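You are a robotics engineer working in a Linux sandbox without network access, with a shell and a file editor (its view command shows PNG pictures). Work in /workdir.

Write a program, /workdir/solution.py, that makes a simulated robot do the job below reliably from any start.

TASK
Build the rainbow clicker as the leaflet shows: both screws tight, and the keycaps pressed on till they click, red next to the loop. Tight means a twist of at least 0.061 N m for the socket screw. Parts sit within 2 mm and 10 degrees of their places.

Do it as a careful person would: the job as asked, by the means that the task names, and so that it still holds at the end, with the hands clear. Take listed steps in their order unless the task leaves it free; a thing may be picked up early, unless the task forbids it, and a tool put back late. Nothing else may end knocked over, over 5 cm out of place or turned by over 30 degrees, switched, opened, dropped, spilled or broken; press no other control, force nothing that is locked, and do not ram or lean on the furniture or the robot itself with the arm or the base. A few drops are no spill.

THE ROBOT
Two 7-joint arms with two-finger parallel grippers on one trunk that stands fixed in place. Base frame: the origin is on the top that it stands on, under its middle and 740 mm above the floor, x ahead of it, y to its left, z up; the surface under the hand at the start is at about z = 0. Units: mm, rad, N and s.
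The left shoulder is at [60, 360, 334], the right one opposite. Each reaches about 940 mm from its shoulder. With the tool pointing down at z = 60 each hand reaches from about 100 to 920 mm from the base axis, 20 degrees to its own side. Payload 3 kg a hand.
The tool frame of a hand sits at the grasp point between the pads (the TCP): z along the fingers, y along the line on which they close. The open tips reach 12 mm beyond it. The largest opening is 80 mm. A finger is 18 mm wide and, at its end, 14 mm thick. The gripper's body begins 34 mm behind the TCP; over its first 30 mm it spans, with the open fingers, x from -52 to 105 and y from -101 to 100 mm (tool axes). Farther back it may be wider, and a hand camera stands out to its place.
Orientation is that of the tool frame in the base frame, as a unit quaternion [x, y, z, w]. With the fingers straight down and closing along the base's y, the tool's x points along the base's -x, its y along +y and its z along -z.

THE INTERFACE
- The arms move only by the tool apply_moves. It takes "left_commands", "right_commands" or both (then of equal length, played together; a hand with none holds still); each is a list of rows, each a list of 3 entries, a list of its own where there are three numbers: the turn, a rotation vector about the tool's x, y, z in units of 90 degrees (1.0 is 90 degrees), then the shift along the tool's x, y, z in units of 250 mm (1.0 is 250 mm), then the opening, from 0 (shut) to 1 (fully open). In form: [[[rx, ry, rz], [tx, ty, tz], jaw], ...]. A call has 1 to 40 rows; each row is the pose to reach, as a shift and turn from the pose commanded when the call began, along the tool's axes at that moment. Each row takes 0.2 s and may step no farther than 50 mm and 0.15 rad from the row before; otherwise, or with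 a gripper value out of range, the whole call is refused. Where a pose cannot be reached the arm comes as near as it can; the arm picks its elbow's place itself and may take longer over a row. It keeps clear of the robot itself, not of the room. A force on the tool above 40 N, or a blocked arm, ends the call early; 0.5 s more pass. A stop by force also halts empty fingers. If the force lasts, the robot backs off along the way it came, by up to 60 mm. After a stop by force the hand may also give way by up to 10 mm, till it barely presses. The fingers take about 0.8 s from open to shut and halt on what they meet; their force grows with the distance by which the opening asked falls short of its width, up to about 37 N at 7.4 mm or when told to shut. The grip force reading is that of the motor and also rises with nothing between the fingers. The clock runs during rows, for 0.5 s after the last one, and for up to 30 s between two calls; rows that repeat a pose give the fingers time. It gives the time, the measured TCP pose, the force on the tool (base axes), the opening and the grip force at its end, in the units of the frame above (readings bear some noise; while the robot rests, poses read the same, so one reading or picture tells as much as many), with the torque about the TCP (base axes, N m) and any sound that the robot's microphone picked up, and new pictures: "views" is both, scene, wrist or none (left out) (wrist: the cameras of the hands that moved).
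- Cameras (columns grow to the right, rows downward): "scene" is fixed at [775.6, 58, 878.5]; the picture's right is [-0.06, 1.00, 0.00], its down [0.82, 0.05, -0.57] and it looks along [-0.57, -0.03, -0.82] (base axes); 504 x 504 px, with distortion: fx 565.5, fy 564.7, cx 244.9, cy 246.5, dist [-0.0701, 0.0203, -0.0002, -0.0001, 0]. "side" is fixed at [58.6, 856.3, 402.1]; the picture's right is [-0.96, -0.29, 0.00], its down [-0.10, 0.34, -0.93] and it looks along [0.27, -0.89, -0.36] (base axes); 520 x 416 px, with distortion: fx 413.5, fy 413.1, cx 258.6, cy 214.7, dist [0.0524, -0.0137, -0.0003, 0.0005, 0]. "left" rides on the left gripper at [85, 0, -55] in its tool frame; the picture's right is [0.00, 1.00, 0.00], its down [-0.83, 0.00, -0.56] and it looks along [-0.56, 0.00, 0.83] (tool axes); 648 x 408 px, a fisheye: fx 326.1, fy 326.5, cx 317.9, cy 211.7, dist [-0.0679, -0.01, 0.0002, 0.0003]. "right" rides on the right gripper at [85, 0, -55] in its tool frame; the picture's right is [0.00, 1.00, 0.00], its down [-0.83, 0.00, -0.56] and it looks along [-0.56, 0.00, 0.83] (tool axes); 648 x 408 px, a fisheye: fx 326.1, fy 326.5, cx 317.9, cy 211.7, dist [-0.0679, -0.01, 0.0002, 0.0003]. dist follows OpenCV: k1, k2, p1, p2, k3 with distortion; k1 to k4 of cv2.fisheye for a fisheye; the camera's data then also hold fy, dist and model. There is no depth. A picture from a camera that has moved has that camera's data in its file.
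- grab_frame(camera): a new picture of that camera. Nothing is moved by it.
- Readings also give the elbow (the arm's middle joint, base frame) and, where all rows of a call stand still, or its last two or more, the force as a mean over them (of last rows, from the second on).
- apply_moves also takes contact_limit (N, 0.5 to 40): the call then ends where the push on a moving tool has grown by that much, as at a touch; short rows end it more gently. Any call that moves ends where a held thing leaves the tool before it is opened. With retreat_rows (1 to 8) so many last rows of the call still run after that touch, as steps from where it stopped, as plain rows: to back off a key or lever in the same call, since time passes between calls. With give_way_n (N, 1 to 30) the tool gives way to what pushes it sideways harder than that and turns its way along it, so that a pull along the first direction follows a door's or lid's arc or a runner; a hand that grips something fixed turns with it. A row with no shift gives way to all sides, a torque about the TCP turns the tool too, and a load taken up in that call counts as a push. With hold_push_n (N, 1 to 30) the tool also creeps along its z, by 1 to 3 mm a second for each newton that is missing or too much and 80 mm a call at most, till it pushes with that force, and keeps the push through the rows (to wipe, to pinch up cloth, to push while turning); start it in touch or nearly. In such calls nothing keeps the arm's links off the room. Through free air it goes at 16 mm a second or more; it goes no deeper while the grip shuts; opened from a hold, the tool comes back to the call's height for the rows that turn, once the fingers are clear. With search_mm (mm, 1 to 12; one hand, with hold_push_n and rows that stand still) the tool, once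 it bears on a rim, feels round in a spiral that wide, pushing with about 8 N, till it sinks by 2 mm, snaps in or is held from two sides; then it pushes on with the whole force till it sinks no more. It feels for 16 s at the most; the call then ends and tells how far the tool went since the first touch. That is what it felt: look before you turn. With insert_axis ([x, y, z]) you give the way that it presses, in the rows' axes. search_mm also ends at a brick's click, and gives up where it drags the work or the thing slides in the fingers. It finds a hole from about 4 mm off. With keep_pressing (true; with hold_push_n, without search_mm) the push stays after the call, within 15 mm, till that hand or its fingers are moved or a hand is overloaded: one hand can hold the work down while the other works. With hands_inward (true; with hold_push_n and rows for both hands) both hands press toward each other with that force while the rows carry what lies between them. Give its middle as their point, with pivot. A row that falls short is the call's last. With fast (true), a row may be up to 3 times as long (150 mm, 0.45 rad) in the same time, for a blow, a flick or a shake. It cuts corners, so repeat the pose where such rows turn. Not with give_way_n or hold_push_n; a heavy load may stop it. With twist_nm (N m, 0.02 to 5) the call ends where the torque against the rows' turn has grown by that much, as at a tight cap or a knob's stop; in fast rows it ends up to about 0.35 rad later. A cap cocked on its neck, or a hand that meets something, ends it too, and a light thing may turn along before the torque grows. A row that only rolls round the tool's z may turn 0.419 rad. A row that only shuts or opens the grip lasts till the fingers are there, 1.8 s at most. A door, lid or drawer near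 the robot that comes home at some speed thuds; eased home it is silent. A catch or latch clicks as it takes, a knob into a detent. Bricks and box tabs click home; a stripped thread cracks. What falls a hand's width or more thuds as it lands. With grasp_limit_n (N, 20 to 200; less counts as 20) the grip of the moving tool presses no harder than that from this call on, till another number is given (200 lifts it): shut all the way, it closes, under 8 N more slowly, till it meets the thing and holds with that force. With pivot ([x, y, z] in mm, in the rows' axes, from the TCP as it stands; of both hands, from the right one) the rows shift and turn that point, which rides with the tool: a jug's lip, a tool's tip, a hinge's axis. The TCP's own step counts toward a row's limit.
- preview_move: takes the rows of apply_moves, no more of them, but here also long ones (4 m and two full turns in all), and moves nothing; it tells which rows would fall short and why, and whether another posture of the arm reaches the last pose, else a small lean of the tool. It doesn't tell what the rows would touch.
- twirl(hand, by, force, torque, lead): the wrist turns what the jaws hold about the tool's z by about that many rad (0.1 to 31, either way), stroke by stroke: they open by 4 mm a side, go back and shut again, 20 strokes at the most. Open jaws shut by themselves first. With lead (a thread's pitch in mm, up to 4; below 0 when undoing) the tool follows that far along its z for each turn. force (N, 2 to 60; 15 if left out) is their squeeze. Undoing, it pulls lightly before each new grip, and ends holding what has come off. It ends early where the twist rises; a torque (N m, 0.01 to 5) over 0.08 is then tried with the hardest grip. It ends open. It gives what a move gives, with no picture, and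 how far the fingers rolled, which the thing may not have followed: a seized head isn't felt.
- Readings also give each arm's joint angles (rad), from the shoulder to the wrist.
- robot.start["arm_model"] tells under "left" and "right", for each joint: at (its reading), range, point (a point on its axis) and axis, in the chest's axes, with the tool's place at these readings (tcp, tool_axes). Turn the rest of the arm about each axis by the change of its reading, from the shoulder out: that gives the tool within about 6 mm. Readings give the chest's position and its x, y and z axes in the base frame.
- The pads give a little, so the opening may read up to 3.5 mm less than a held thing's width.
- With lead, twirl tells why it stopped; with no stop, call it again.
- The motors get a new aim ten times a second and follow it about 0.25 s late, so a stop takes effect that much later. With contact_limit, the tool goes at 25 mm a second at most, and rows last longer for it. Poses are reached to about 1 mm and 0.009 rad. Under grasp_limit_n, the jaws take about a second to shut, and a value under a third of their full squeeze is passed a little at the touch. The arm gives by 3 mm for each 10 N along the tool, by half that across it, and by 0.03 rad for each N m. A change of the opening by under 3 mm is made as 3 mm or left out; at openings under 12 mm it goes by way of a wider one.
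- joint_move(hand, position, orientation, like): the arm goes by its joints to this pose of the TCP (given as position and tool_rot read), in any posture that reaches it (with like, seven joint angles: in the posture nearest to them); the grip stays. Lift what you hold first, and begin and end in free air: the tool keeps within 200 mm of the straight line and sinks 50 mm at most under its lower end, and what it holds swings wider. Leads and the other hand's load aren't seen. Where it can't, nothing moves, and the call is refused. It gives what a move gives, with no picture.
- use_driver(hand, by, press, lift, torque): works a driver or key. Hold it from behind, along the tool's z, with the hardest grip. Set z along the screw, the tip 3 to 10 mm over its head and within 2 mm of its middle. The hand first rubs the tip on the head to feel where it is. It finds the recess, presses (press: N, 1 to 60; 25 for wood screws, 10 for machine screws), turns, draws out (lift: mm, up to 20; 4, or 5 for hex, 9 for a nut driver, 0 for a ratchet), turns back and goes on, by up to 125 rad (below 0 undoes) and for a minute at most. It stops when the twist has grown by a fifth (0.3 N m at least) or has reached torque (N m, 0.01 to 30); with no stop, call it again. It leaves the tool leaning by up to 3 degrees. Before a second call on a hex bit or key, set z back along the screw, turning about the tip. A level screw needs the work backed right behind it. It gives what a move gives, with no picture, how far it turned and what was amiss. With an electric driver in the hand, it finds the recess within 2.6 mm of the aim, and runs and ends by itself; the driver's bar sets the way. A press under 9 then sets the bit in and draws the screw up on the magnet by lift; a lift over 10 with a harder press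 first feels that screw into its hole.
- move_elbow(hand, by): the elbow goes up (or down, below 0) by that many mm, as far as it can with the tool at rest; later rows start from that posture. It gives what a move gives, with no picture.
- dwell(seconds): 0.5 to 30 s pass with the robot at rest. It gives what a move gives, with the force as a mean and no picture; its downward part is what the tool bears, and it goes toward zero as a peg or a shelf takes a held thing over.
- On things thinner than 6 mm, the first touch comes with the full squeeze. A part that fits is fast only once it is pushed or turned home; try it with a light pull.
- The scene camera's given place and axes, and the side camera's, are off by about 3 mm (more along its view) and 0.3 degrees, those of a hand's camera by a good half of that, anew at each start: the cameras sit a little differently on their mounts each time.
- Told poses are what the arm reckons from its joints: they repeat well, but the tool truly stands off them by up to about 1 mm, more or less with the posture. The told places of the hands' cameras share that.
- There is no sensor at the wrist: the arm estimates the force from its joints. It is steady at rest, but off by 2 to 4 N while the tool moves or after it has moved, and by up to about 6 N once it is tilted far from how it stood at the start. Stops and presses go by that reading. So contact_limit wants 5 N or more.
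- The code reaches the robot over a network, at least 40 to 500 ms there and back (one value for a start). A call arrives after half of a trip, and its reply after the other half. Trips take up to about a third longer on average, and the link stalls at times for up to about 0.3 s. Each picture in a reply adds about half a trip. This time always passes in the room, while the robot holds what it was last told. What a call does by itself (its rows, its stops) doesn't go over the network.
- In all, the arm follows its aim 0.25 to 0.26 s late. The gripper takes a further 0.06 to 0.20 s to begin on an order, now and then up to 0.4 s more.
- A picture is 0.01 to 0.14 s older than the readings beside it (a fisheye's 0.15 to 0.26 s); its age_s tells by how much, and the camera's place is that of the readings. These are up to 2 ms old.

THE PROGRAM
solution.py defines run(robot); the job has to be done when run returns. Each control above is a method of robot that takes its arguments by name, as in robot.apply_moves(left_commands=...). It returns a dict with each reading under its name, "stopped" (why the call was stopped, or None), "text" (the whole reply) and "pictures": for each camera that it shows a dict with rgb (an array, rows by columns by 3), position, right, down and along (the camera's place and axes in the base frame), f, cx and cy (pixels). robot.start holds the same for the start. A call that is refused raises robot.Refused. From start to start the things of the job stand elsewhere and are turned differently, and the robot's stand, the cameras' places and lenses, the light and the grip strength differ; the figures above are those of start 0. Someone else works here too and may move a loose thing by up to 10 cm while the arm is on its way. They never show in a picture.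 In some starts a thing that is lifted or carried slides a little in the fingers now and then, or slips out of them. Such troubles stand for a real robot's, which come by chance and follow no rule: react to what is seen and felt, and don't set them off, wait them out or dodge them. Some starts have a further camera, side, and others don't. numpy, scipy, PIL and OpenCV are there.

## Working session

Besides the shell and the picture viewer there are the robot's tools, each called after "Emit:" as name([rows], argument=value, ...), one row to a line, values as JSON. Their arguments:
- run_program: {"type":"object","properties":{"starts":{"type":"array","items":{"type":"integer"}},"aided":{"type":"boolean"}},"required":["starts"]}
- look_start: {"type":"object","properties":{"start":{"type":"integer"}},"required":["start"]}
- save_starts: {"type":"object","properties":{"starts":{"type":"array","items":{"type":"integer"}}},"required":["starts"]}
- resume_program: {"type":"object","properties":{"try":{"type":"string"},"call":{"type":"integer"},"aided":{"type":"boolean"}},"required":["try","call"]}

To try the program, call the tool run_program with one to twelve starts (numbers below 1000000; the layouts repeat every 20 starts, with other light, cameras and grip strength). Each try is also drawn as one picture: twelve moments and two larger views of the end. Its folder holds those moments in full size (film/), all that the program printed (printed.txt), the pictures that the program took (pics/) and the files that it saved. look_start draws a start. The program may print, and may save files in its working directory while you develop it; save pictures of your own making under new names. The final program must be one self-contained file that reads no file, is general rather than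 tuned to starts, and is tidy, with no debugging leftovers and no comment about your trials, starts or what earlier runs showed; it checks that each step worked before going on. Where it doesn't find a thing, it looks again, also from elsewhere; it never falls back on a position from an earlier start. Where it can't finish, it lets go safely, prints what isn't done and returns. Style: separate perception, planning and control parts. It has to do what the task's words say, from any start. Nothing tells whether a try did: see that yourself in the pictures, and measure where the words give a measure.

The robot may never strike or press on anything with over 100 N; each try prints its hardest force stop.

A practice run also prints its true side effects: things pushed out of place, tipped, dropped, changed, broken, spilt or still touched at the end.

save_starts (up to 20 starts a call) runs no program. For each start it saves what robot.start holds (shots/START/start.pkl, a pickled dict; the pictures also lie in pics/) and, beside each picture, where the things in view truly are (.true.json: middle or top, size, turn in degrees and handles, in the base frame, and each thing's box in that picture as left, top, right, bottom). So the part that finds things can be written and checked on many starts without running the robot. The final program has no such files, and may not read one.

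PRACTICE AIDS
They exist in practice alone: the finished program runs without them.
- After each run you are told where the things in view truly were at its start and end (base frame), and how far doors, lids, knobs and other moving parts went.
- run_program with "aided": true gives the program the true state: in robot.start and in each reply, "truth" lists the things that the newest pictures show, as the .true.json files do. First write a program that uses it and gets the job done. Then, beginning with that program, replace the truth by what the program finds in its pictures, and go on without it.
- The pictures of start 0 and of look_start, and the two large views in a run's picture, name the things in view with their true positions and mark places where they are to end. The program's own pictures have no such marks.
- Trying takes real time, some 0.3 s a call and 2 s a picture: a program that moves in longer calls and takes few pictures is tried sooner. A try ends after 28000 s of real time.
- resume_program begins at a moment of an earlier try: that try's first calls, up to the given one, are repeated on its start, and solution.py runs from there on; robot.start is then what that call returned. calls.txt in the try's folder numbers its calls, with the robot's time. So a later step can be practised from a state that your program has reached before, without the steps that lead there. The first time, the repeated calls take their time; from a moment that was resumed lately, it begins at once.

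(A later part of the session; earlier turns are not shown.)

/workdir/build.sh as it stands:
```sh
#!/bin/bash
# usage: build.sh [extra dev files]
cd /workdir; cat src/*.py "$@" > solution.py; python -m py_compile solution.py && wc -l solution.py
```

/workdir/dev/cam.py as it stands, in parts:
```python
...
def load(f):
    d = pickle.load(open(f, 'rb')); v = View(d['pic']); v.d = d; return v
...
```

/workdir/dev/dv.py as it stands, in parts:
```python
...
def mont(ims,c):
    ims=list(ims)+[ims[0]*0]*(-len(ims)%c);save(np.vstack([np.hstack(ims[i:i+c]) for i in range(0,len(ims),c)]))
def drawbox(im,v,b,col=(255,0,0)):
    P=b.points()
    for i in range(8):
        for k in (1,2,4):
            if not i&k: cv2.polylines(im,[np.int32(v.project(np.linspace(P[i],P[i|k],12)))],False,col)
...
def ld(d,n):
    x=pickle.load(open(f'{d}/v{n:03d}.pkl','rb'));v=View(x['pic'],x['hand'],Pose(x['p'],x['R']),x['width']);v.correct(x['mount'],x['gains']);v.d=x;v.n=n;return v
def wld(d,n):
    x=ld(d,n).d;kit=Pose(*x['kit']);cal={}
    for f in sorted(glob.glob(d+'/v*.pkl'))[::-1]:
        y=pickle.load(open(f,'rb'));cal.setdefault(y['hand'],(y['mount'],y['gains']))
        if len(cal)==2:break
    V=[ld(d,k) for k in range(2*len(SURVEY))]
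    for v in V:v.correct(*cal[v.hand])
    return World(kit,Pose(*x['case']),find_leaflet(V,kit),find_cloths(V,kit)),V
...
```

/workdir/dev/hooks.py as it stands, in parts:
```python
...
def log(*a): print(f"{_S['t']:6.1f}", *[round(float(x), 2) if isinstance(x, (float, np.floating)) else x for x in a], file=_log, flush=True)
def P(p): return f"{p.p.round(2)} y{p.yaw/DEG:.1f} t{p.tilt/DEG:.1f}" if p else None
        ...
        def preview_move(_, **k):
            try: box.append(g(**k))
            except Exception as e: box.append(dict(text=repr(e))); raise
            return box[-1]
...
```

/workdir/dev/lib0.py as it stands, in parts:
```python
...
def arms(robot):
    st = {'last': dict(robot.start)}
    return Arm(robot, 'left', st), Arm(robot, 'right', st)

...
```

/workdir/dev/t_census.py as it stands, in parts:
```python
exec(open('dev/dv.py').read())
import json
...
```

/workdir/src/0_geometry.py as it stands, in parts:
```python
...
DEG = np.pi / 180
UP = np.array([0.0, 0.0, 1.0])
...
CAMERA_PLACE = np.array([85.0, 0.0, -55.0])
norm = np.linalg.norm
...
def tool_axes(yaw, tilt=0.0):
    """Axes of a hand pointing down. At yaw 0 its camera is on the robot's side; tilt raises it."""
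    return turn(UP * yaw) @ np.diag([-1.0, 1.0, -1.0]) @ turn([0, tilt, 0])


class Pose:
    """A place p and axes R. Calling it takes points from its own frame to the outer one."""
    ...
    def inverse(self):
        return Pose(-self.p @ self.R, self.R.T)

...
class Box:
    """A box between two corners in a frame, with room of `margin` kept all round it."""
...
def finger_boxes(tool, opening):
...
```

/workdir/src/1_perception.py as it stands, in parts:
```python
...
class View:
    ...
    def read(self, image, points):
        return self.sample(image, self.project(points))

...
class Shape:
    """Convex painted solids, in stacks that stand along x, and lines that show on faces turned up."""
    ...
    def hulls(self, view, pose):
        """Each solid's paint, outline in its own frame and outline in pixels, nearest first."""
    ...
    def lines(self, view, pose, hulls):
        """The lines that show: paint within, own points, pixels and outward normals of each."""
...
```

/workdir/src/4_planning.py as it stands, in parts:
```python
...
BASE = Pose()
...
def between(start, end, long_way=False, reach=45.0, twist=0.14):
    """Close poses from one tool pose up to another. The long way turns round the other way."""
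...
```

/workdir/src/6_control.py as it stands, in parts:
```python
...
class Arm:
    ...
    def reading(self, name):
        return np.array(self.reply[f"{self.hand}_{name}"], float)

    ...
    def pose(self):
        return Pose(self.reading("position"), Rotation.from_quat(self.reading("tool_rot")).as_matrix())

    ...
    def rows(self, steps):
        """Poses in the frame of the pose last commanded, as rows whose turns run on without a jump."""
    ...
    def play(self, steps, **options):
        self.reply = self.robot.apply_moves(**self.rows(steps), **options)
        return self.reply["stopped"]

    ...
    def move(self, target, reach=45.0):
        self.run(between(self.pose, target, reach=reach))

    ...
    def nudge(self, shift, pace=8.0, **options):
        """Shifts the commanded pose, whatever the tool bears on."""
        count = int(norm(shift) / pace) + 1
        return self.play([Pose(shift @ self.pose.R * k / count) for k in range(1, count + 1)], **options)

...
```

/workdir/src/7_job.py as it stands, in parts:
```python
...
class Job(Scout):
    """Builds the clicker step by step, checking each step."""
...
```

```bash
cd /workdir; grep -v "take see\|preview no" runs/016_start0/log.txt | cut -c1-190 | head -190; grep -c "preview no" runs/016_start0/log.txt
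```

```text
   0.0 STEP <lambda>  real 0
  79.4 kit [271.8   28.36   6.86] y-85.0 t0.0 top[361.  36.]0.00 scr[ 427. -194.]0.00 red[ 354. -166.]0.89 ora[ 164. -238.]0.81 yel[ 382. -122.]0.90 gre[ 310. -104.]0.89 blu[ 358. -210.]0.87
  79.4 STEP insert_switch -65.0 real 66
  97.6   fit switch [18, 19] [283.65 280.45   6.86] y41.7 t0.0 s0.60 True TRUE [ 0.3 -0.4  0.8] y-49.0 t0
 107.1    posture left True [-1.16 -0.72  0.49  2.39  0.32  1.41 -0.82] [-0.51 -0.61  0.    2.4   0.    1.35 -0.51] [-0.52 -0.61  0.01  2.4   0.    1.35 -0.51]
 113.2   take take the switch right c-4 [283.65 280.45  26.26] y-138.3 t180.0 [ 0.8  0.9  0.5  1.6 -0.5  0.8  0.8] cpu2.2
 114.2     pick v20 d [-0.02  1.01  0.  ] [ 0.   0.  -0.8] ag0.63 es0.74 TRUE [-0.3  0.3  0.8] y-49.0 t0
 122.0     grip 12.8 [ 0.9  0.8 -0.1] 36.9
 125.8   take bring the switch to its place right c-6 [266.14  93.58  37.2 ] y-85.0 t179.8 [ 0.4  0.5  0.7  2.4 -0.7  0.5 -0. ] cpu0.0
 126.8     measure_hold v21 d [0.09 0.06 0.  ] [ 0.  -0.   0.4] ag0.56 es0.71 TRUE [0.7 0.4 0.9] y5.0 t1
 126.8     measure_case v21 d [ 0.34 -0.11  0.  ] [ 0.   0.  -0.1] ag0.55 es0.97 
 130.7     press 5.0 went 4.7 to 32.14 [0.4 0.8 1.5] 12.8
 132.9     press 2.8 went 1.6 to 30.54 [0.1 0.  4.4] 12.8
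 137.1     measure_case v22 d [ 0.15 -0.04  0.  ] [-0.   0.  -0.1] ag0.53 es0.91 
 137.1 STEP insert_switch -39.0 real 115
 148.5   fit switch [23, 24] [438.28  56.57   6.86] y0.0 t0.0 s0.68 True TRUE [-0.3  0.4  0.8] y-90.0 t0
 151.9   take take the switch right c-4 [438.28  56.57  26.26] y0.0 t180.0 [-0.   0.8  0.8  2.1 -0.9  0.7 -1.7] cpu0.0
 152.9     pick v25 d [-0.44 -0.07  0.  ] [-0.  0.  1.] ag0.75 es0.81 TRUE [0.2 0.5 0.8] y-90.0 t0
 160.8     grip 12.8 [0.3 0.3 1.3] 37.0
 165.4   take bring the switch to its place right c-4 [268.44  66.26  36.6 ] y-85.2 t179.9 [ 0.3  0.5  0.7  2.4 -0.7  0.5 -0. ] cpu0.0
 166.4     measure_hold v26 d [-0.32 -0.2  -0.  ] [0. 0. 3.] ag0.45 es0.35 TRUE [0.4 0.3 0.8] y-175.0 t0
 166.4     measure_case v26 d [0.09 0.26 0.  ] [-0. -0.  0.] ag0.93 es0.70 
 174.1     press 5.0 went 1.5 to 34.74 [-0.5  1.   2.4] 12.8
 182.2     press 5.0 went 1.5 to 34.74 [ 1.8 -1.2  1.1] 12.8
 190.3     press 5.2 went 1.8 to 34.64 [0.2 1.2 5.6] 12.8
 198.4     press 5.0 went 1.7 to 34.54 [-0.8 -0.3  4.3] 12.8
 206.5     press 5.6 went 2.1 to 34.74 [0.6 1.6 3.7] 12.8
 207.4 SETBACK the switch does not go in v26
 216.2   take lay the switch down right c12 [180.2   59.19  18.31] y-90.0 t180.0 [ 0.5  0.4  0.7  2.5 -0.8  0.4  0.3] cpu6.2
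 219.0     press 3 went 2.6 to 11.44 [0.1 1.2 1.1] 12.8
 231.6   fit switch [27, 28] [181.32  60.24  -1.14] y3.1 t0.0 s0.60 True TRUE [-0.3 -0.2  0.8] y180.0 t0
 234.1   take take the switch right c-4 [181.32  60.24  18.26] y-176.9 t180.0 [-1.  -0.5  2.4  2.5  0.9  0.4  0.6] cpu0.0
 235.1     pick v29 d [-0.56  0.14  0.  ] [ 0.  -0.  -3.9] ag0.61 es0.74 TRUE [-0.9 -0.1  0.8] y180.0 t0
 242.1     grip 12.8 [0.5 1.  0.5] 36.8
 254.1   take bring the switch to its place right c-8 [268.16  70.45  38.  ] y94.9 t179.8 [-0.2  0.9  1.2  2.3 -1.3  0.9 -2.9] cpu0.1
 255.0     measure_hold v30 d [-0.02 -0.13  0.  ] [ 0. -0.  0.] ag0.58 es0.89 TRUE [0.6 1.3 1. ] y94.0 t0
 255.0     measure_case v30 d [-1.33 -0.22  0.  ] [-0.  0. -0.] ag0.68 es0.79 
 262.9     press 4.5 went 3.1 to 34.04 [-0.3 -2.6  1.2] 12.8
 264.1     press 3.9 went 3.2 to 30.84 [ 0.5 -1.2  3.9] 12.8
 267.8     measure_case v31 d [-0.24  0.18  0.  ] [-0.  0.  0.] ag0.69 es0.89 
 267.8 STEP insert_switch -13.0 real 231
 283.1   fit switch [32, 33] [480.14  -0.46  -1.14] y60.2 t0.0 s0.63 True TRUE [-0.1  0.5  0.8] y-30.0 t0
 283.1 SETBACK found no way to take the switch v33
 286.1   take get at the switch right c115 [480.01  -0.38  13.34] y-29.8 t165.0 [ 0.3  0.6  0.4  2.2 -1.   0.6 -1.1] cpu0.4
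 287.1     pick v34 d [-0.27 -0.42  0.  ] [-0.   0.   0.4] ag0.69 es0.80 TRUE [0.3 0.7 0.8] y-30.0 t0
 295.0     grip 14.5 [-1.2  0.5  1.8] 37.1
 308.6   take lay the switch down right c16 [180.1    0.18  13.81] y-120.0 t165.0 [ 0.6  0.4  0.6  2.6 -0.3  0.5  0.4] cpu7.0
 311.3     press 3 went 3.2 to 7.24 [2.2 0.3 1.9] 14.5
 320.3   fit switch [35, 36] [180.01   1.16  -1.14] y61.2 t0.0 s0.59 True TRUE [-0.  -0.2  0.8] y-120.0 t0
 323.2   take take the switch right c-3 [180.01   1.16  18.26] y151.2 t180.0 [ 1.1  0.3  0.1  2.7 -0.2  0.1  1.9] cpu0.0
 324.2     pick v37 d [-0.63  0.08  0.  ] [ 0.  -0.  -0.7] ag0.73 es0.74 TRUE [-0.5  0.2  0.8] y-120.0 t0
 331.0     grip 12.8 [0.5 0.7 1.9] 37.3
 342.8   take bring the switch to its place right c-6 [271.01  41.17  37.3 ] y94.9 t179.8 [ 0.6  0.3  0.4  2.5 -0.4  0.3 -3.4] cpu0.1
 343.8     measure_hold v38 d [-0.44 -0.48  0.  ] [-0.  -0.   1.2] ag0.58 es0.85 TRUE [0.  1.  1.1] y-175.0 t1
 343.8     measure_case v38 d [ 0.29  0.4  -0.  ] [-0.  -0.  -0.1] ag0.69 es0.94 
 348.7     press 5.1 went 6.2 to 30.84 [ 0.4 -1.5  0.7] 12.8
 350.6     press 1.4 went 0.3 to 30.54 [ 0.6 -2.   2.1] 12.8
 355.2     measure_case v39 d [ 0.   -0.18 -0.  ] [-0.  0.  0.] ag0.73 es0.89 
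 355.2 STEP insert_switch 13.0 real 305
 363.0    posture right True [-0.87 -0.64  0.28  2.4   0.17  1.37 -0.68] [-0.51 -0.61 -0.    2.4  -0.    1.35 -0.51] [-0.52 -0.61  0.01  2.4   0.    1.35 -0.51]
 380.3   fit switch [40, 41] [199.69 233.85   6.86] y16.5 t0.0 s0.57 True TRUE [0.3 0.1 0.8] y102.0 t0
 385.6   take take the switch right c-1 [199.69 233.85  26.26] y-73.5 t180.0 [ 0.7  0.8  0.6  1.9 -0.7  0.7 -0.1] cpu0.1
 386.6     pick v42 d [0.47 0.07 0.  ] [ 0.  -0.  -4.2] ag0.49 es0.80 TRUE [0.1 0.6 0.8] y102.0 t0
 394.5     grip 12.8 [-0.6  1.1  0.9] 37.1
 398.9   take bring the switch to its place right c-8 [273.5   15.26  37.7 ] y-85.1 t179.9 [ 0.3  0.3  0.6  2.6 -0.6  0.3 -0.2] cpu0.0
 399.9     measure_hold v43 d [-0.69 -0.06  0.  ] [-0.   0.   0.9] ag0.52 es0.68 TRUE [ 0.4 -0.6  1.4] y95.0 t1
 399.9     measure_case v43 d [0.34 0.43 0.  ] [ 0.  0. -0.] ag0.78 es0.80 
 406.7     press 5.4 went 5.6 to 32.14 [-0.9  0.4  0.3] 12.8
 408.8     press 2.3 went 1.3 to 30.84 [-0.4 -0.1  3.1] 12.8
 412.5     measure_case v44 d [ 0.41 -0.13  0.  ] [-0.  0.  0.] ag0.38 es0.68 
 412.5 STEP insert_switch 39.0 real 356
 433.4   fit switch [45, 46] [173.33 195.63   7.65] y40.4 t100.0 s0.69 True TRUE [0.6 0.3 1. ] y40.0 t100
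 433.4 SETBACK found no way to take the switch v46
 438.3   take get at the switch left c160 [166.27 189.02  14.35] y54.7 t136.0 [-0.4 -0.5  2.1  3.   0.   0.6 -0.6] cpu1.0
 439.2     pick v47 d [ 0.06 -0.03  0.  ] [0.4 0.  0.1] ag0.35 es0.79 TRUE [0.6 0.2 1. ] y40.0 t100
 442.3    STOP left stopped in row 4 (left hand): the force on the tool passed its limit at 48 N (the readings are from after the stop); the commanded pose is now the measured one None [-1.5
 442.3 SETBACK the left arm was stopped: stopped in row 4 (left hand): the force on the tool passed its limit at 48 N (the readings are from after the stop); the commanded pose is now the me
 457.2 SETBACK found no way to take the switch v49
 463.7   take get at the switch left c160 [166.39 189.22  14.35] y54.9 t136.0 [-0.9 -0.3  2.3  2.9 -0.5  0.7 -0.3] cpu0.9
 464.7     pick v50 d [-0.41 -0.34  0.  ] [0.7 0.  0.1] ag0.31 es0.81 TRUE [0.6 0.5 1. ] y40.0 t100
 472.6     grip 14.8 [-0.3 -0.3  4.4] 37.0
 484.6   take lay the switch down left c50 [180.   -68.11  14.54] y-90.0 t151.0 [-1.3 -0.6  2.6  2.2  0.2  1.  -3.5] cpu4.0
 487.4     press 3 went 2.5 to 8.34 [-0.3 -0.3  2.3] 14.8
 501.6   fit switch [51, 52] [178.44 -65.79  -1.14] y-0.8 t0.0 s0.68 True TRUE [ 0.6 -0.2  0.8] y89.0 t0
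 511.4   take take the switch left c-1 [178.44 -65.79  18.26] y-90.8 t180.0 [ 0.8  0.4  0.4  2.5 -0.5  0.3 -3.1] cpu0.1
 512.4     pick v53 d [-1.06 -0.17  0.  ] [-0.   0.   0.7] ag0.66 es0.79 TRUE [ 0.7 -1.3  0.8] y89.0 t0
 516.5     grip 12.8 [-0.5 -1.3  0.9] 37.0
 519.5   take bring the switch to its place left c-7 [275.5   -9.63  37.5 ] y-85.2 t179.9 [ 0.6  0.3  0.4  2.6 -0.4  0.3 -3.3] cpu0.0
 520.5     measure_hold v54 d [-0.04 -0.63  0.  ] [0.  0.  1.6] ag0.39 es0.54 TRUE [ 1.4 -0.7  1.3] y94.0 t0
 520.5     measure_case v54 d [ 0.63  1.37 -0.  ] [ 0.   0.  -0.8] ag0.52 es0.68 
 525.5     press 5.0 went 1.4 to 35.74 [-0.7 -1.9  3.2] 12.8
 530.7     press 5.1 went 4.4 to 32.84 [-2.1 -2.2  1.4] 12.8
 532.8     press 3.2 went 2.1 to 30.74 [-0.9 -1.9  3.8] 12.8
 537.4     measure_case v55 d [0.9  0.15 0.  ] [ 0.   0.  -0.1] ag0.41 es0.66 
 537.4 STEP insert_switch 65.0 real 502
 556.9   fit switch [56, 57] [203.99 395.57  -1.14] y6.6 t0.0 s0.55 True TRUE [ 1.  -0.6  0.8] y9.0 t0
 562.5    posture left True [-0.13 -0.65 -0.3   2.4  -0.18  1.37 -0.34] [-0.51 -0.61  0.    2.4   0.    1.35 -0.51] [-0.51 -0.61  0.    2.4   0.    1.35 -0.52]
 567.4    posture right True [-0.64 -0.61  0.11  2.39  0.06  1.36 -0.57] [ 1.38  0.83 -0.    0.9   0.    1.41 -1.87] [ 1.39  0.83 -0.01  0.89  0.01  1.41 -1.88]
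 567.4 SETBACK found no way to take the switch v57
 573.4    posture right True [ 1.39  0.83 -0.01  0.89  0.01  1.41 -1.88] [-0.51 -0.61 -0.    2.4  -0.    1.35 -0.51] [-0.51 -0.61  0.    2.4   0.    1.35 -0.51]
 577.6   take get at the switch left c138 [205.55 396.56  14.35] y-147.7 t136.0 [-0.5  0.2  0.1  3.   0.1  0.8  0. ] cpu1.4
 578.6     pick v58 d [-0.03  0.33  0.  ] [-0.   0.   3.4] ag0.62 es0.80 TRUE [ 0.8 -0.3  0.8] y9.0 t0
 585.4     grip 14.2 [-0.1 -0.4  4.1] 37.2
 598.5   take lay the switch down left c19 [182.32 -61.34  16.49] y150.0 t136.0 [ 0.4  0.7  0.7  2.1 -0.   1.1  0.6] cpu5.0
 601.2     press 3 went 3.1 to 9.84 [-0.6 -0.3 -1. ] 14.2
 613.6   fit switch [59, 60] [170.95 -51.95  -1.14] y54.6 t0.0 s0.72 True TRUE [ 1.1 -1.   0.8] y-35.0 t0
 622.1   take take the switch left c-3 [170.95 -51.95  18.26] y-35.4 t180.0 [ 0.3  0.5  0.8  2.5 -1.   0.4 -1.7] cpu0.1
 623.0     pick v61 d [-0.3 -0.4  0. ] [ 0.  -0.   0.6] ag0.76 es0.81 TRUE [ 1.5 -0.9  0.8] y-35.0 t0
 630.8     grip 12.8 [ 0.2 -1.4 -1.4] 37.2
 634.9   take bring the switch to its place left c-6 [282.84 -37.15  37.2 ] y-86.1 t179.8 [-0.1  0.6  1.   2.4 -1.   0.6 -2.9] cpu0.0
 635.8     measure_hold v62 d [-0.38 -0.12  0.  ] [-0.  -0.   0.7] ag0.43 es0.64 TRUE [ 0.9 -1.4  0.7] y-86.0 t0
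 635.8     measure_case v62 d [-0.03 -0.13 -0.  ] [ 0. -0. -0.] ag0.62 es0.70 
 643.8     press 5.0 went 1.4 to 35.44 [-2.6  0.7  2.9] 12.8
 650.9     press 4.8 went 4.3 to 32.34 [-1.  -2.9  1.4] 12.8
 653.0     press 3.0 went 1.8 to 30.54 [-2.4 -2.9  4.2] 12.8
 656.7     measure_case v63 d [0.46 0.05 0.  ] [ 0. -0. -0.] ag0.38 es0.71 
 656.7 STEP mount_plate  real 630
 673.3   take take the top plate left c-2 [361.64  35.8   28.36] y-85.8 t180.0 [-0.3  0.6  0.9  2.5 -1.1  0.5 -3.1] cpu0.0
 674.2     pick v66 d [1.46 0.05 0.  ] [-0.  0. -0.] ag0.15 es0.12 TRUE [ 5.2 -1.4  1.1] y-86.0 t0
 674.2 SETBACK the top plate is no longer where it was v66
 692.4   take take the top plate left c-2 [361.65  36.06  28.36] y94.1 t180.0 [ 0.3  0.4  0.4  2.5 -0.5  0.3 -0.3] cpu0.0
 693.4     pick v69 d [-0.78 -0.26  0.  ] [ 0. -0. -0.] ag0.19 es0.05 TRUE [ 5.  -2.3  1.1] y-86.0 t0
 701.4     grip 37.2 [ 1.2 -1.2  0.2] 36.9
 704.8   take bring the top plate to its place left c-9 [278.29  28.75  37.1 ] y93.9 t180.0 [ 0.4  0.2  0.5  2.7 -0.5  0.2 -0.2] cpu0.0
 709.8     measure_hold v71 d [ 0.48 -0.28  1.  ] [-0.3 -0.5  0.3] ag0.58 es0.76 TRUE [ 0.7 -3.2  0.3] y-86.0 t0
 709.8     measure_case v71 d [ 0.43 -0.18  0.  ] [0. 0. 0.] ag0.59 es0.83 
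 718.7     press 4.99 went 0.2 to 35.54 [-0.1 -2.6  3.2] 37.2
 723.9     press 5.09 went 1.4 to 34.44 [-1.5  1.1  7. ] 37.2
 732.1     press 4.99 went 0.2 to 35.54 [-1.2  0.5 -0.1] 37.2
 740.2     press 5.79 went 1.1 to 35.44 [-0.8 -1.5  2.8] 37.2
 748.5     press 5.09 went 0.5 to 35.34 [-0.7 -1.5  3.1] 37.2
 749.4 SETBACK the top plate does not go in v71
 758.1   take lay the top plate down left c49 [ 254.68 -345.     12.32] y60.0 t180.0 [ 0.6  1.5  1.3  1.3 -1.4  1.3 -0.3] cpu0.8
 760.8     press 3 went 2.9 to 6.04 [ 0.4 -1.3 -1. ] 37.2
 774.9    posture left True [-2.12  1.38  2.31  2.31 -0.9   1.94  0.4 ] [-0.51 -0.61  0.    2.4   0.    1.35 -0.51] [-0.52 -0.61  0.01  2.4   0.01  1.35 -0.52]
 782.9   fit top plate [72, 73] [ 255.5  -347.78    4.86] y58.2 t0.0 s0.47 True TRUE [-0.5  0.8  1.1] y-120.0 t0
 796.0   take take the top plate left c5 [ 255.5  -347.78   11.36] y58.2 t180.0 [ 0.9  1.1  0.6  1.3 -0.7  0.9 -0.5] cpu2.4
 797.7     pick v74 d [ 0.48  0.08 -0.  ] [ 0.  -0.   0.8] ag0.53 es0.49 TRUE [-0.7  0.3  1.1] y-120.0 t0
 806.0     grip 37.2 [ 1.8 -1.1 -1.6] 36.9
 812.8   take bring the top plate to its place left c-9 [278.43  27.91  37.01] y-86.1 t179.7 [-0.4  0.6  1.1  2.6 -1.2  0.6 -2.8] cpu0.0
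 817.1     measure_hold v76 d [-0.34  0.2   0.24] [-0.3 -0.1  0.6] ag0.61 es0.78 TRUE [ 0.6  0.4 -0.7] y94.0 t0
 817.1     measure_case v76 d [-0.37  0.    0.01] [ 0. -0.  0.] ag0.49 es0.58 
 825.2     press 5.13 went 5.1 to 31.44 [-1.8 -1.3  1.8] 37.2
 827.3     press 2.53 went 0.7 to 30.74 [-0.9 -0.7  3.8] 37.2
 831.0     measure_case v77 d [0.38 0.21 0.  ] [-0.  -0.  -0.2] ag0.58 es0.69 
 839.0    posture left True [-1.03  0.83  2.13  2.55 -0.73  1.22 -3.08] [-0.51 -0.61  0.    2.4   0.    1.35 -0.51] [-0.52 -0.61  0.01  2.4   0.01  1.35 -0.52]
8
```

```bash
cd /workdir && cat > dev/fv.py <<'E'
# usage: fv.py run cols scale [crop=x0,y0,x1,y1] n n n   (n or run:n)
exec(open('dev/dv.py').read())
a=sys.argv[1:];run,cols,sc=a[0],int(a[1]),float(a[2]);a=a[3:];box=(0,0,648,408)
if a[0].startswith('crop='): box=tuple(map(int,a[0][5:].split(',')));a=a[1:]
ims=[]
for x in a:
    d,n=x.split(':') if ':' in x else ('',x); d='runs/'+run+(f'_start{d}' if d else '');n=int(n);v=ld(d,n);F=[]
    try:
        f=open(d+'/fits.pkl','rb')
        while 1: F.append(pickle.load(f))
    except (EOFError,FileNotFoundError): pass
    im=v.rgb[box[1]:box[3],box[0]:box[2]];im=im*min(2.5,215/np.percentile(im,97))
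    im=np.clip(cv2.resize(im,None,fx=sc,fy=sc,interpolation=cv2.INTER_CUBIC),0,255).astype(np.uint8)
    for m,fr,so,ma,pi,p,R in F:
        if m==n:
            sh=Shape();sh.solids,sh.marks,sh.pitch=so,ma,pi;P=Pose(p,R)
            for _,_,px,_ in sh.lines(v,P,sh.hulls(v,P)):
                for q in px: cv2.circle(im,tuple(np.int32(np.round((q-box[:2]+.5)*sc-.5))),int(sc>1.5),(255,255,0) if 'case' in fr else (255,0,255),-1)
    cv2.putText(im,x,(2,14),0,.5,(255,0,0));ims.append(im)
mont(ims,cols)
E
python dev/fv.py 016_start0 4 1.6 crop=200,20,440,290 21 25 26 30 38 47 54 62; cp pics/a.png pics/b.png; python dev/fv.py 016_start0 2 1 47 69 71 77
```

```text
(no output)
```

View /workdir/pics/b.png

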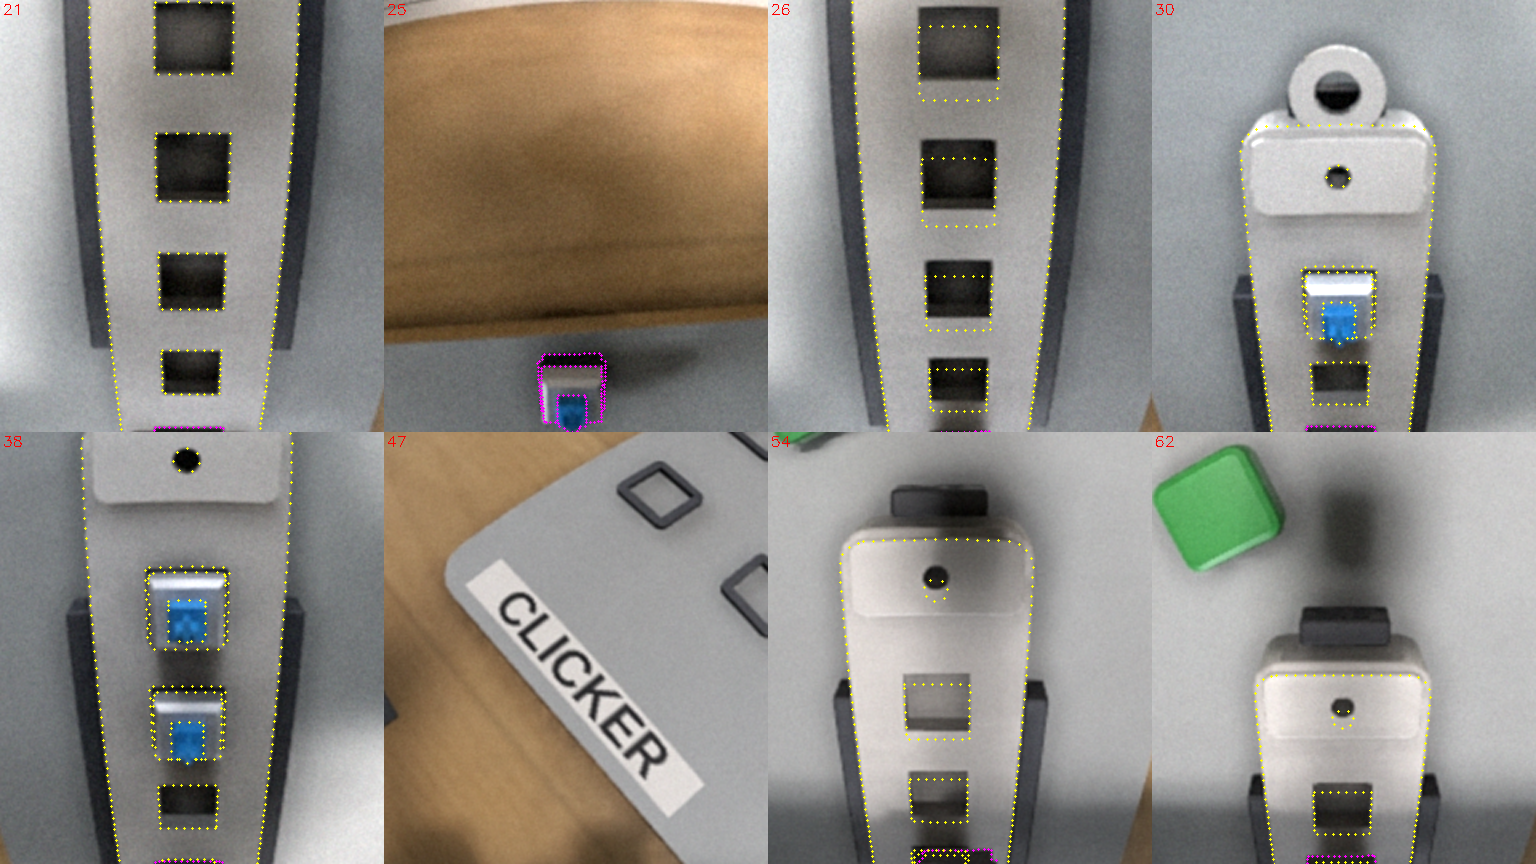

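View /workdir/pics/a.png

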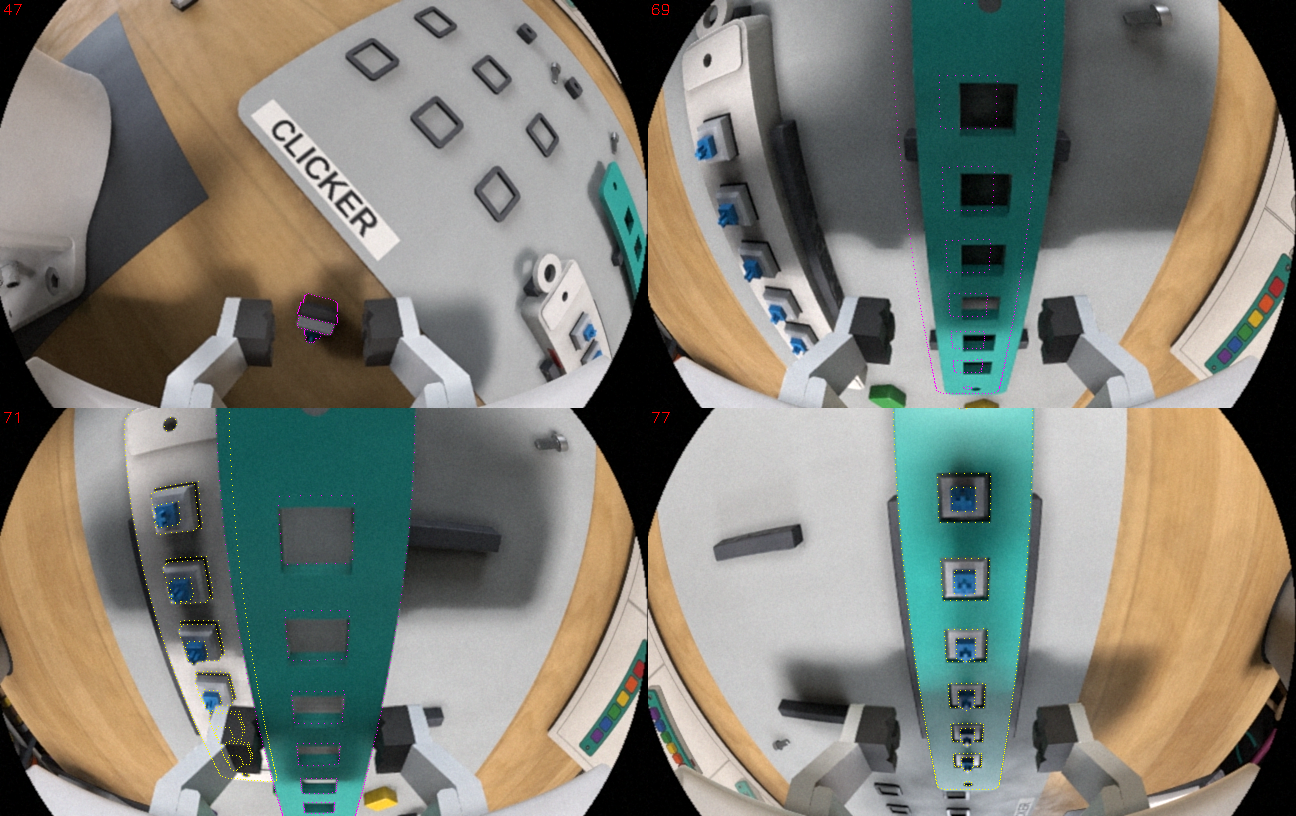

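```bash
cd /workdir && grep -n "48 N" runs/016_start0/log.txt | cut -c150-330; grep -n -B3 -A3 " 442" runs/016_start0/calls.txt | cut -c1-260; cat > /tmp/t.py <<'E'
exec(open('dev/dv.py').read())
d='runs/016_start0';W,SV=wld(d,45);ims=[]
for n in (47,50,46,32):
    v=ld(d,n);im=np.clip(v.rgb*1.3,0,255).astype(np.uint8)
    for b in [Box(W.kit,(-270,-60,-8),(270,180,0))]+W.fixtures+W.base_plates: drawbox(im,v,b)
    if n in (47,50):
        g=Pose([166.27,189.02,14.35],v.tool.R)
        for b in finger_boxes(g,v.opening): drawbox(im,v,b,(0,255,0))
    ims.append(im)
mont(ims,2)
E
python /tmp/t.py
```

```text
nded pose is now the measured one None [-1.5  0.2 -0.1] 30.0
 the stop); the commanded pose is now the measured one v47
285-285 438.3 s apply_moves
286-286 439.2 s apply_moves
287-287 440.4 s apply_moves
288:288 442.3 s apply_moves
289-289 443.1 s preview_move
290-290 444.7 s apply_moves
291-291 445.6 s apply_moves
```

View /workdir/pics/a.png

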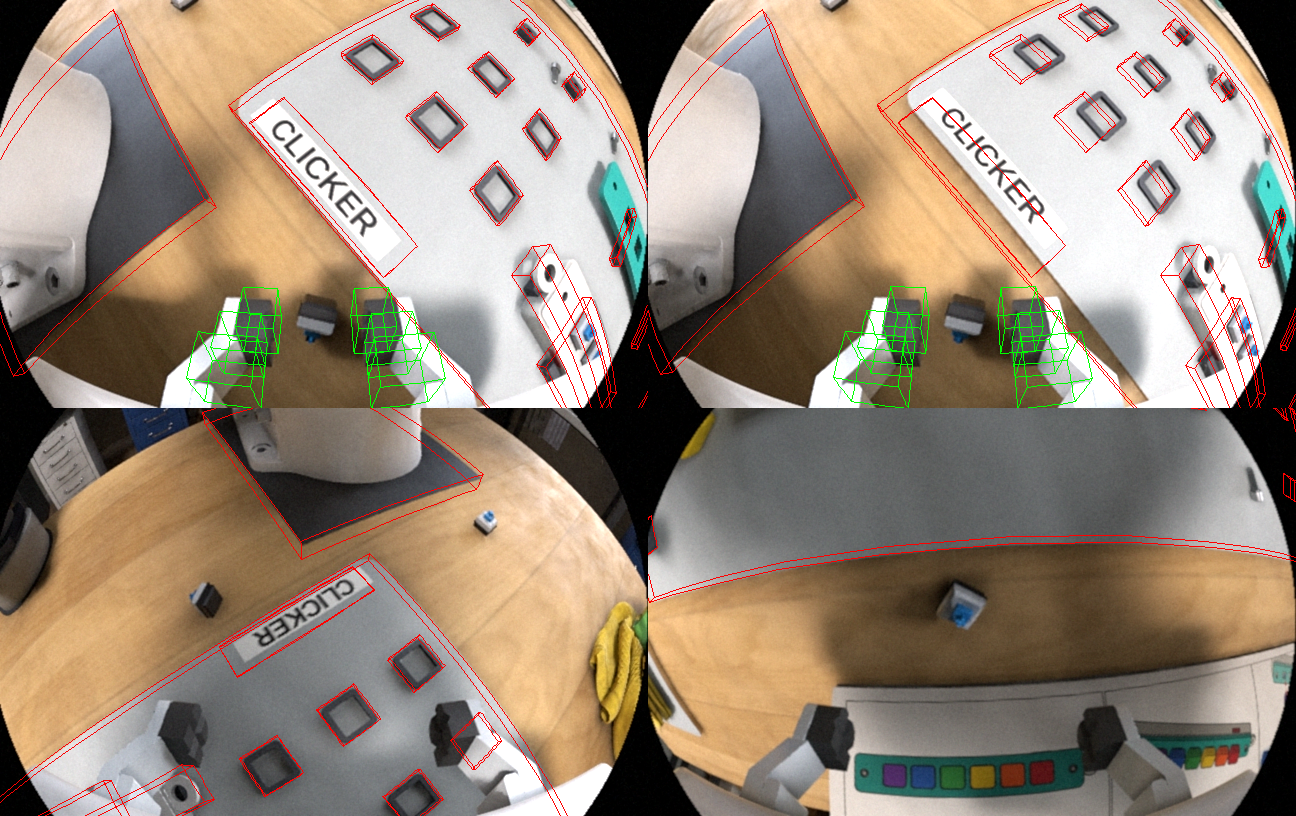

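```bash
cd /workdir && cat > /tmp/x.py <<'E'
def run(robot):
    job = Job(robot); a = job.arms['left']; g = Pose([166.27,189.02,14.35], a.pose.R); log(P(a.pose), a.joints, job.chains['left'].low, job.chains['left'].high)
    for k in range(16):
        a.nudge(-2*UP); log(P(a.pose), a.reading('contact_force'), a.reading('torque'), a.joints)
        if norm(a.reading('contact_force')) > 12 or a.pose.p[2]<14.5: break
    a.play([BASE], views='both')
E
./build.sh dev/hooks.py /tmp/x.py
```

```text
1921 solution.py
```

Emit:
resume_program(try="016_start0", call=287)

```text
start 0: the program ran to its end; ended at 455 s after 15 calls; force stops 0; side effects: none; picture: runs/017_start0/film.png
truly, at the start (base frame, mm): key switch middle [167.0, 190.0, 7.0], turned 40.0 degrees; key switch middle [200.0, 234.0, 17.0], turned 102.0 degrees; key switch middle [284.0, 280.0, 17.0], turned -49.0 degrees; key switch middle [480.0, 0.0, 9.0], turned -30.0 degrees; key switch middle [438.0, 57.0, 17.0], turned -90.0 degrees; key switch middle [205.0, 395.0, 9.0], turned 9.0 degrees; top plate middle [362.0, 36.0, 20.0], turned -85.0 degrees; keycap middle [354.0, -165.0, 14.0], turned -75.0 degrees; keycap middle [164.0, -239.0, 6.0], turned 135.0 degrees; keycap middle [382.0, -122.0, 14.0], turned 134.0 degrees; keycap middle [310.0, -105.0, 14.0], turned 29.0 degrees; keycap middle [358.0, -210.0, 14.0], turned -68.0 degrees; keycap middle [224.0, -198.0, 12.0], turned -34.0 degrees; socket screw middle [378.0, 210.0, 11.0], turned -95.0 degrees; socket screw middle [403.0, 140.0, 11.0], turned -94.0 degrees; hex screwdriver middle [427.0, -194.0, 60.0], turned -85.0 degrees
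truly, at the end (base frame, mm): key switch middle [167.0, 190.0, 7.0], turned 40.0 degrees; key switch middle [274.0, 16.0, 28.0], turned 95.0 degrees; key switch middle [267.0, 93.0, 28.0], turned 5.0 degrees; key switch middle [271.0, 42.0, 28.0], turned -175.0 degrees; key switch middle [269.0, 68.0, 28.0], turned 95.0 degrees; key switch middle [205.0, 395.0, 9.0], turned 9.0 degrees; top plate middle [362.0, 36.0, 20.0], turned -85.0 degrees; keycap middle [354.0, -165.0, 14.0], turned -75.0 degrees; keycap middle [164.0, -239.0, 6.0], turned 135.0 degrees; keycap middle [382.0, -122.0, 14.0], turned 134.0 degrees; keycap middle [310.0, -105.0, 14.0], turned 29.0 degrees; keycap middle [358.0, -210.0, 14.0], turned -68.0 degrees; keycap middle [224.0, -198.0, 11.0], turned -34.0 degrees; socket screw middle [378.0, 210.0, 11.0], turned -95.0 degrees; socket screw middle [403.0, 140.0, 11.0], turned -94.0 degrees; clicker case middle [272.0, 36.0, 16.0], turned -85.0 degrees
```

```bash
cd /workdir && cat runs/017_start0/log.txt; ls runs/017_start0/pics | tail -4
```

```text
   0.0 [165.9 188.9  40.6] y54.2 t135.9 [-0.41 -0.49  2.09  2.96  0.04  0.6  -0.65] [-2.86 -1.73 -2.86  0.1  -2.86 -0.58 -3.65] [2.86 1.73 2.86 3.04 2.86 3.12 2.08]
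 441.4 [165.8 188.9  38.3] y54.1 t136.0 [-1.8 -1.2 -0.4] [ 0.15 -0.19 -0.04] [-0.43 -0.5   2.1   2.96  0.04  0.59 -0.65]
 442.4 [165.9 188.9  36.2] y54.2 t135.9 [-2.1 -1.1  0.3] [ 0.19 -0.32  0.26] [-0.45 -0.51  2.12  2.96  0.05  0.58 -0.65]
 443.3 [165.6 189.   34.3] y54.2 t135.9 [-1.1 -0.9  0. ] [ 0.14 -0.11  0.07] [-0.46 -0.51  2.14  2.95  0.05  0.58 -0.66]
 444.3 [165.9 189.1  32.1] y54.1 t136.0 [ 0.2 -1.1  0. ] [ 0.13 -0.06  0.24] [-0.47 -0.52  2.16  2.95  0.06  0.57 -0.66]
 445.2 [165.6 189.   30.7] y54.1 t136.0 [ 0.7 -1.6 -0.5] [0.36 0.07 0.19] [-0.49 -0.52  2.17  2.95  0.07  0.56 -0.66]
 446.2 [165.5 188.9  28.6] y54.2 t136.0 [-0.3 -1.   0.4] [ 0.27 -0.01  0.21] [-0.5  -0.53  2.19  2.94  0.07  0.56 -0.66]
 447.2 [165.7 188.9  26.3] y54.3 t136.0 [-0.5 -1.3  0.7] [ 0.11 -0.24  0.  ] [-0.51 -0.54  2.2   2.94  0.07  0.55 -0.66]
 448.1 [165.5 189.   24.4] y54.2 t136.0 [-0.5 -0.7  0.6] [ 0.04 -0.11  0.13] [-0.53 -0.54  2.22  2.94  0.08  0.55 -0.66]
 449.1 [165.4 189.   22.3] y54.2 t136.0 [-2.3  0.7  0. ] [ 0.07 -0.33 -0.07] [-0.54 -0.55  2.23  2.94  0.09  0.54 -0.66]
 450.1 [165.6 188.9  20.7] y54.2 t136.0 [-1.4  0.8  0.9] [-0.18 -0.18 -0.13] [-0.55 -0.55  2.24  2.93  0.09  0.54 -0.66]
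 451.0 [165.5 188.9  19.1] y54.1 t136.0 [-1.4  0.1  1.1] [ 0.07 -0.13  0.05] [-0.56 -0.56  2.26  2.93  0.09  0.53 -0.66]
 452.0 [165.6 188.8  16.7] y54.1 t136.0 [-1.5 -0.6  0.6] [ 0.13  0.03 -0.01] [-0.57 -0.56  2.27  2.93  0.1   0.53 -0.67]
 452.9 [165.5 189.1  14.7] y54.1 t136.0 [-0.9  0.4  3. ] [-0.33  0.1   0.03] [-0.58 -0.57  2.29  2.92  0.1   0.52 -0.67]
 453.9 [165.3 188.9  14.5] y54.6 t135.9 [-1.   1.7 12.5] [-0.39 -0.03 -0.09] [-0.58 -0.57  2.29  2.92  0.1   0.52 -0.66]
343_left.json
343_left.png
343_scene.json
343_scene.png
```

```bash
cd /workdir && cat > /tmp/x.py <<'E'
def run(robot):
    job = Job(robot); a = job.arms['left']; g = Pose([166.27,189.02,14.35], tool_axes((54.7-180)*DEG,44*DEG)); log(P(a.pose), a.joints)
    poses = between(a.pose, g, reach=8); log([P(p) for p in poses])
    log(robot.preview_move(**a.rows([a.pose.inverse @ p for p in poses])))
    try: a.move(g, reach=8)
    except Setback: pass
    log(a.reply['text'])
E
./build.sh dev/hooks.py /tmp/x.py
```

```text
1922 solution.py
```

Emit:
resume_program(try="016_start0", call=287)

```text
start 0: the program ran to its end; ended at 443 s after 2 calls; force stops 1, the hardest at 40 N; side effects: none; picture: runs/018_start0/film.png
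truly, at the start (base frame, mm): key switch middle [167.0, 190.0, 7.0], turned 40.0 degrees; key switch middle [200.0, 234.0, 17.0], turned 102.0 degrees; key switch middle [284.0, 280.0, 17.0], turned -49.0 degrees; key switch middle [480.0, 0.0, 9.0], turned -30.0 degrees; key switch middle [438.0, 57.0, 17.0], turned -90.0 degrees; key switch middle [205.0, 395.0, 9.0], turned 9.0 degrees; top plate middle [362.0, 36.0, 20.0], turned -85.0 degrees; keycap middle [354.0, -165.0, 14.0], turned -75.0 degrees; keycap middle [164.0, -239.0, 6.0], turned 135.0 degrees; keycap middle [382.0, -122.0, 14.0], turned 134.0 degrees; keycap middle [310.0, -105.0, 14.0], turned 29.0 degrees; keycap middle [358.0, -210.0, 14.0], turned -68.0 degrees; keycap middle [224.0, -198.0, 12.0], turned -34.0 degrees; socket screw middle [378.0, 210.0, 11.0], turned -95.0 degrees; socket screw middle [403.0, 140.0, 11.0], turned -94.0 degrees; hex screwdriver middle [427.0, -194.0, 60.0], turned -85.0 degrees
truly, at the end (base frame, mm): key switch middle [167.0, 190.0, 7.0], turned 40.0 degrees; key switch middle [274.0, 16.0, 28.0], turned 95.0 degrees; key switch middle [267.0, 93.0, 28.0], turned 5.0 degrees; key switch middle [271.0, 42.0, 28.0], turned -175.0 degrees; key switch middle [269.0, 68.0, 28.0], turned 95.0 degrees; key switch middle [205.0, 395.0, 9.0], turned 9.0 degrees; top plate middle [362.0, 36.0, 20.0], turned -85.0 degrees; keycap middle [354.0, -165.0, 14.0], turned -75.0 degrees; keycap middle [164.0, -239.0, 6.0], turned 135.0 degrees; keycap middle [382.0, -122.0, 14.0], turned 134.0 degrees; keycap middle [310.0, -105.0, 14.0], turned 29.0 degrees; keycap middle [358.0, -210.0, 14.0], turned -68.0 degrees; keycap middle [224.0, -198.0, 11.0], turned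 -34.0 degrees; socket screw middle [378.0, 210.0, 11.0], turned -95.0 degrees; socket screw middle [403.0, 140.0, 11.0], turned -94.0 degrees; clicker case middle [272.0, 36.0, 16.0], turned -85.0 degrees
```

```bash
cd /workdir && cat runs/018_start0/log.txt | grep -v "^right\|^chest"
```

```text
   0.0 [165.9 188.9  40.6] y54.2 t135.9 [-0.41 -0.49  2.09  2.96  0.04  0.6  -0.65]
   0.0 ['[165.99 188.93  34.04] y54.3 t136.0', '[166.08 188.96  27.48] y54.4 t136.0', '[166.18 188.99  20.91] y54.6 t136.0', '[166.27 189.02  14.35] y54.7 t136.0']
   0.0 {'stopped': None, 'text': 'every row is in reach', 'every row is in reach': '', 'pictures': {}}
 442.5    STOP left stopped in row 4 (left hand): the force on the tool passed its limit at 40 N (the readings are from after the stop); the commanded pose is now the measured one None [-1.3 -1.2  0.1] 30.0
 442.5 SETBACK the left arm was stopped: stopped in row 4 (left hand): the force on the tool passed its limit at 40 N (the readings are from after the stop); the commanded pose is now the measured one v-1
 442.5 time_s: 442.5
left_position: [166.1, 189.3, 15.1]
left_tool_rot: [0.823, 0.426, 0.335, -0.171]
left_contact_force: [-1.3, -1.2, 0.1]
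left_torque: [0.08, -0.27, 0.15]
left_grip_width: 30.0
left_finger_force: 0.0
left_joint angles: [-0.574, -0.576, 2.283, 2.929, 0.103, 0.513, -0.653]
left_elbow: [-87.9, 190.0, 570.0]
left joints allow a turn about the tool's z of: [3.491, -3.491]
stops so far: 1, the hardest at 40 N
stopped in row 4 (left hand): the force on the tool passed its limit at 40 N (the readings are from after the stop); the commanded pose is now the measured one
```

```bash
cd /workdir && cat > /tmp/t.py <<'E'
exec(open('dev/dv.py').read())
for d in sorted(glob.glob('runs/01[45]_start*')):
    v=ld(d,22);kz=v.d['kit'][0][2];T=[t for n in range(8,18) for t in ld(d,n).d['truth']]
    p=[t for t in T if t['name']=='top plate'][0]
    print(d[14:],round(kz,2),p['centre'][2]-12,p['foot_top_z'][1]-15,{v.hand:v.told.inverse(v.tool(CAMERA_PLACE))-v.d['mount'][:3] for v in (v,ld(d,42))})
E
python /tmp/t.py;  python dev/fv.py 016_start0 4 2.4 crop=240,230,400,390 21 26 30 38 43 54 62 55
```

```text
16 2.72 3.0 3.0 {'right': array([ 0.08, -0.08, -0.22]), 'left': array([-0.5 , -0.67,  1.57])}
0 6.9 8.0 8.0 {'left': array([0.12, 0.07, 0.69])}
1 3.43 3.0 3.0 {'left': array([-0.08,  0.21,  0.26])}
10 -0.67 -1.0 -1.0 {'left': array([-0.45,  0.67,  0.82])}
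12 5.83 6.0 6.0 {'left': array([ 1.  , -0.09,  0.96])}
13 1.67 3.0 3.0 {'left': array([-0.93, -0.94, -0.4 ])}
18 1.05 1.0 1.0 {'left': array([ 0.91,  0.3 , -0.82]), 'right': array([0.22, 0.75, 0.91])}
19 0.48 1.0 1.0 {'left': array([-0.28, -0.47, -0.78])}
5 6.03 6.0 6.0 {'left': array([-0.84, -0.49,  0.65])}
```

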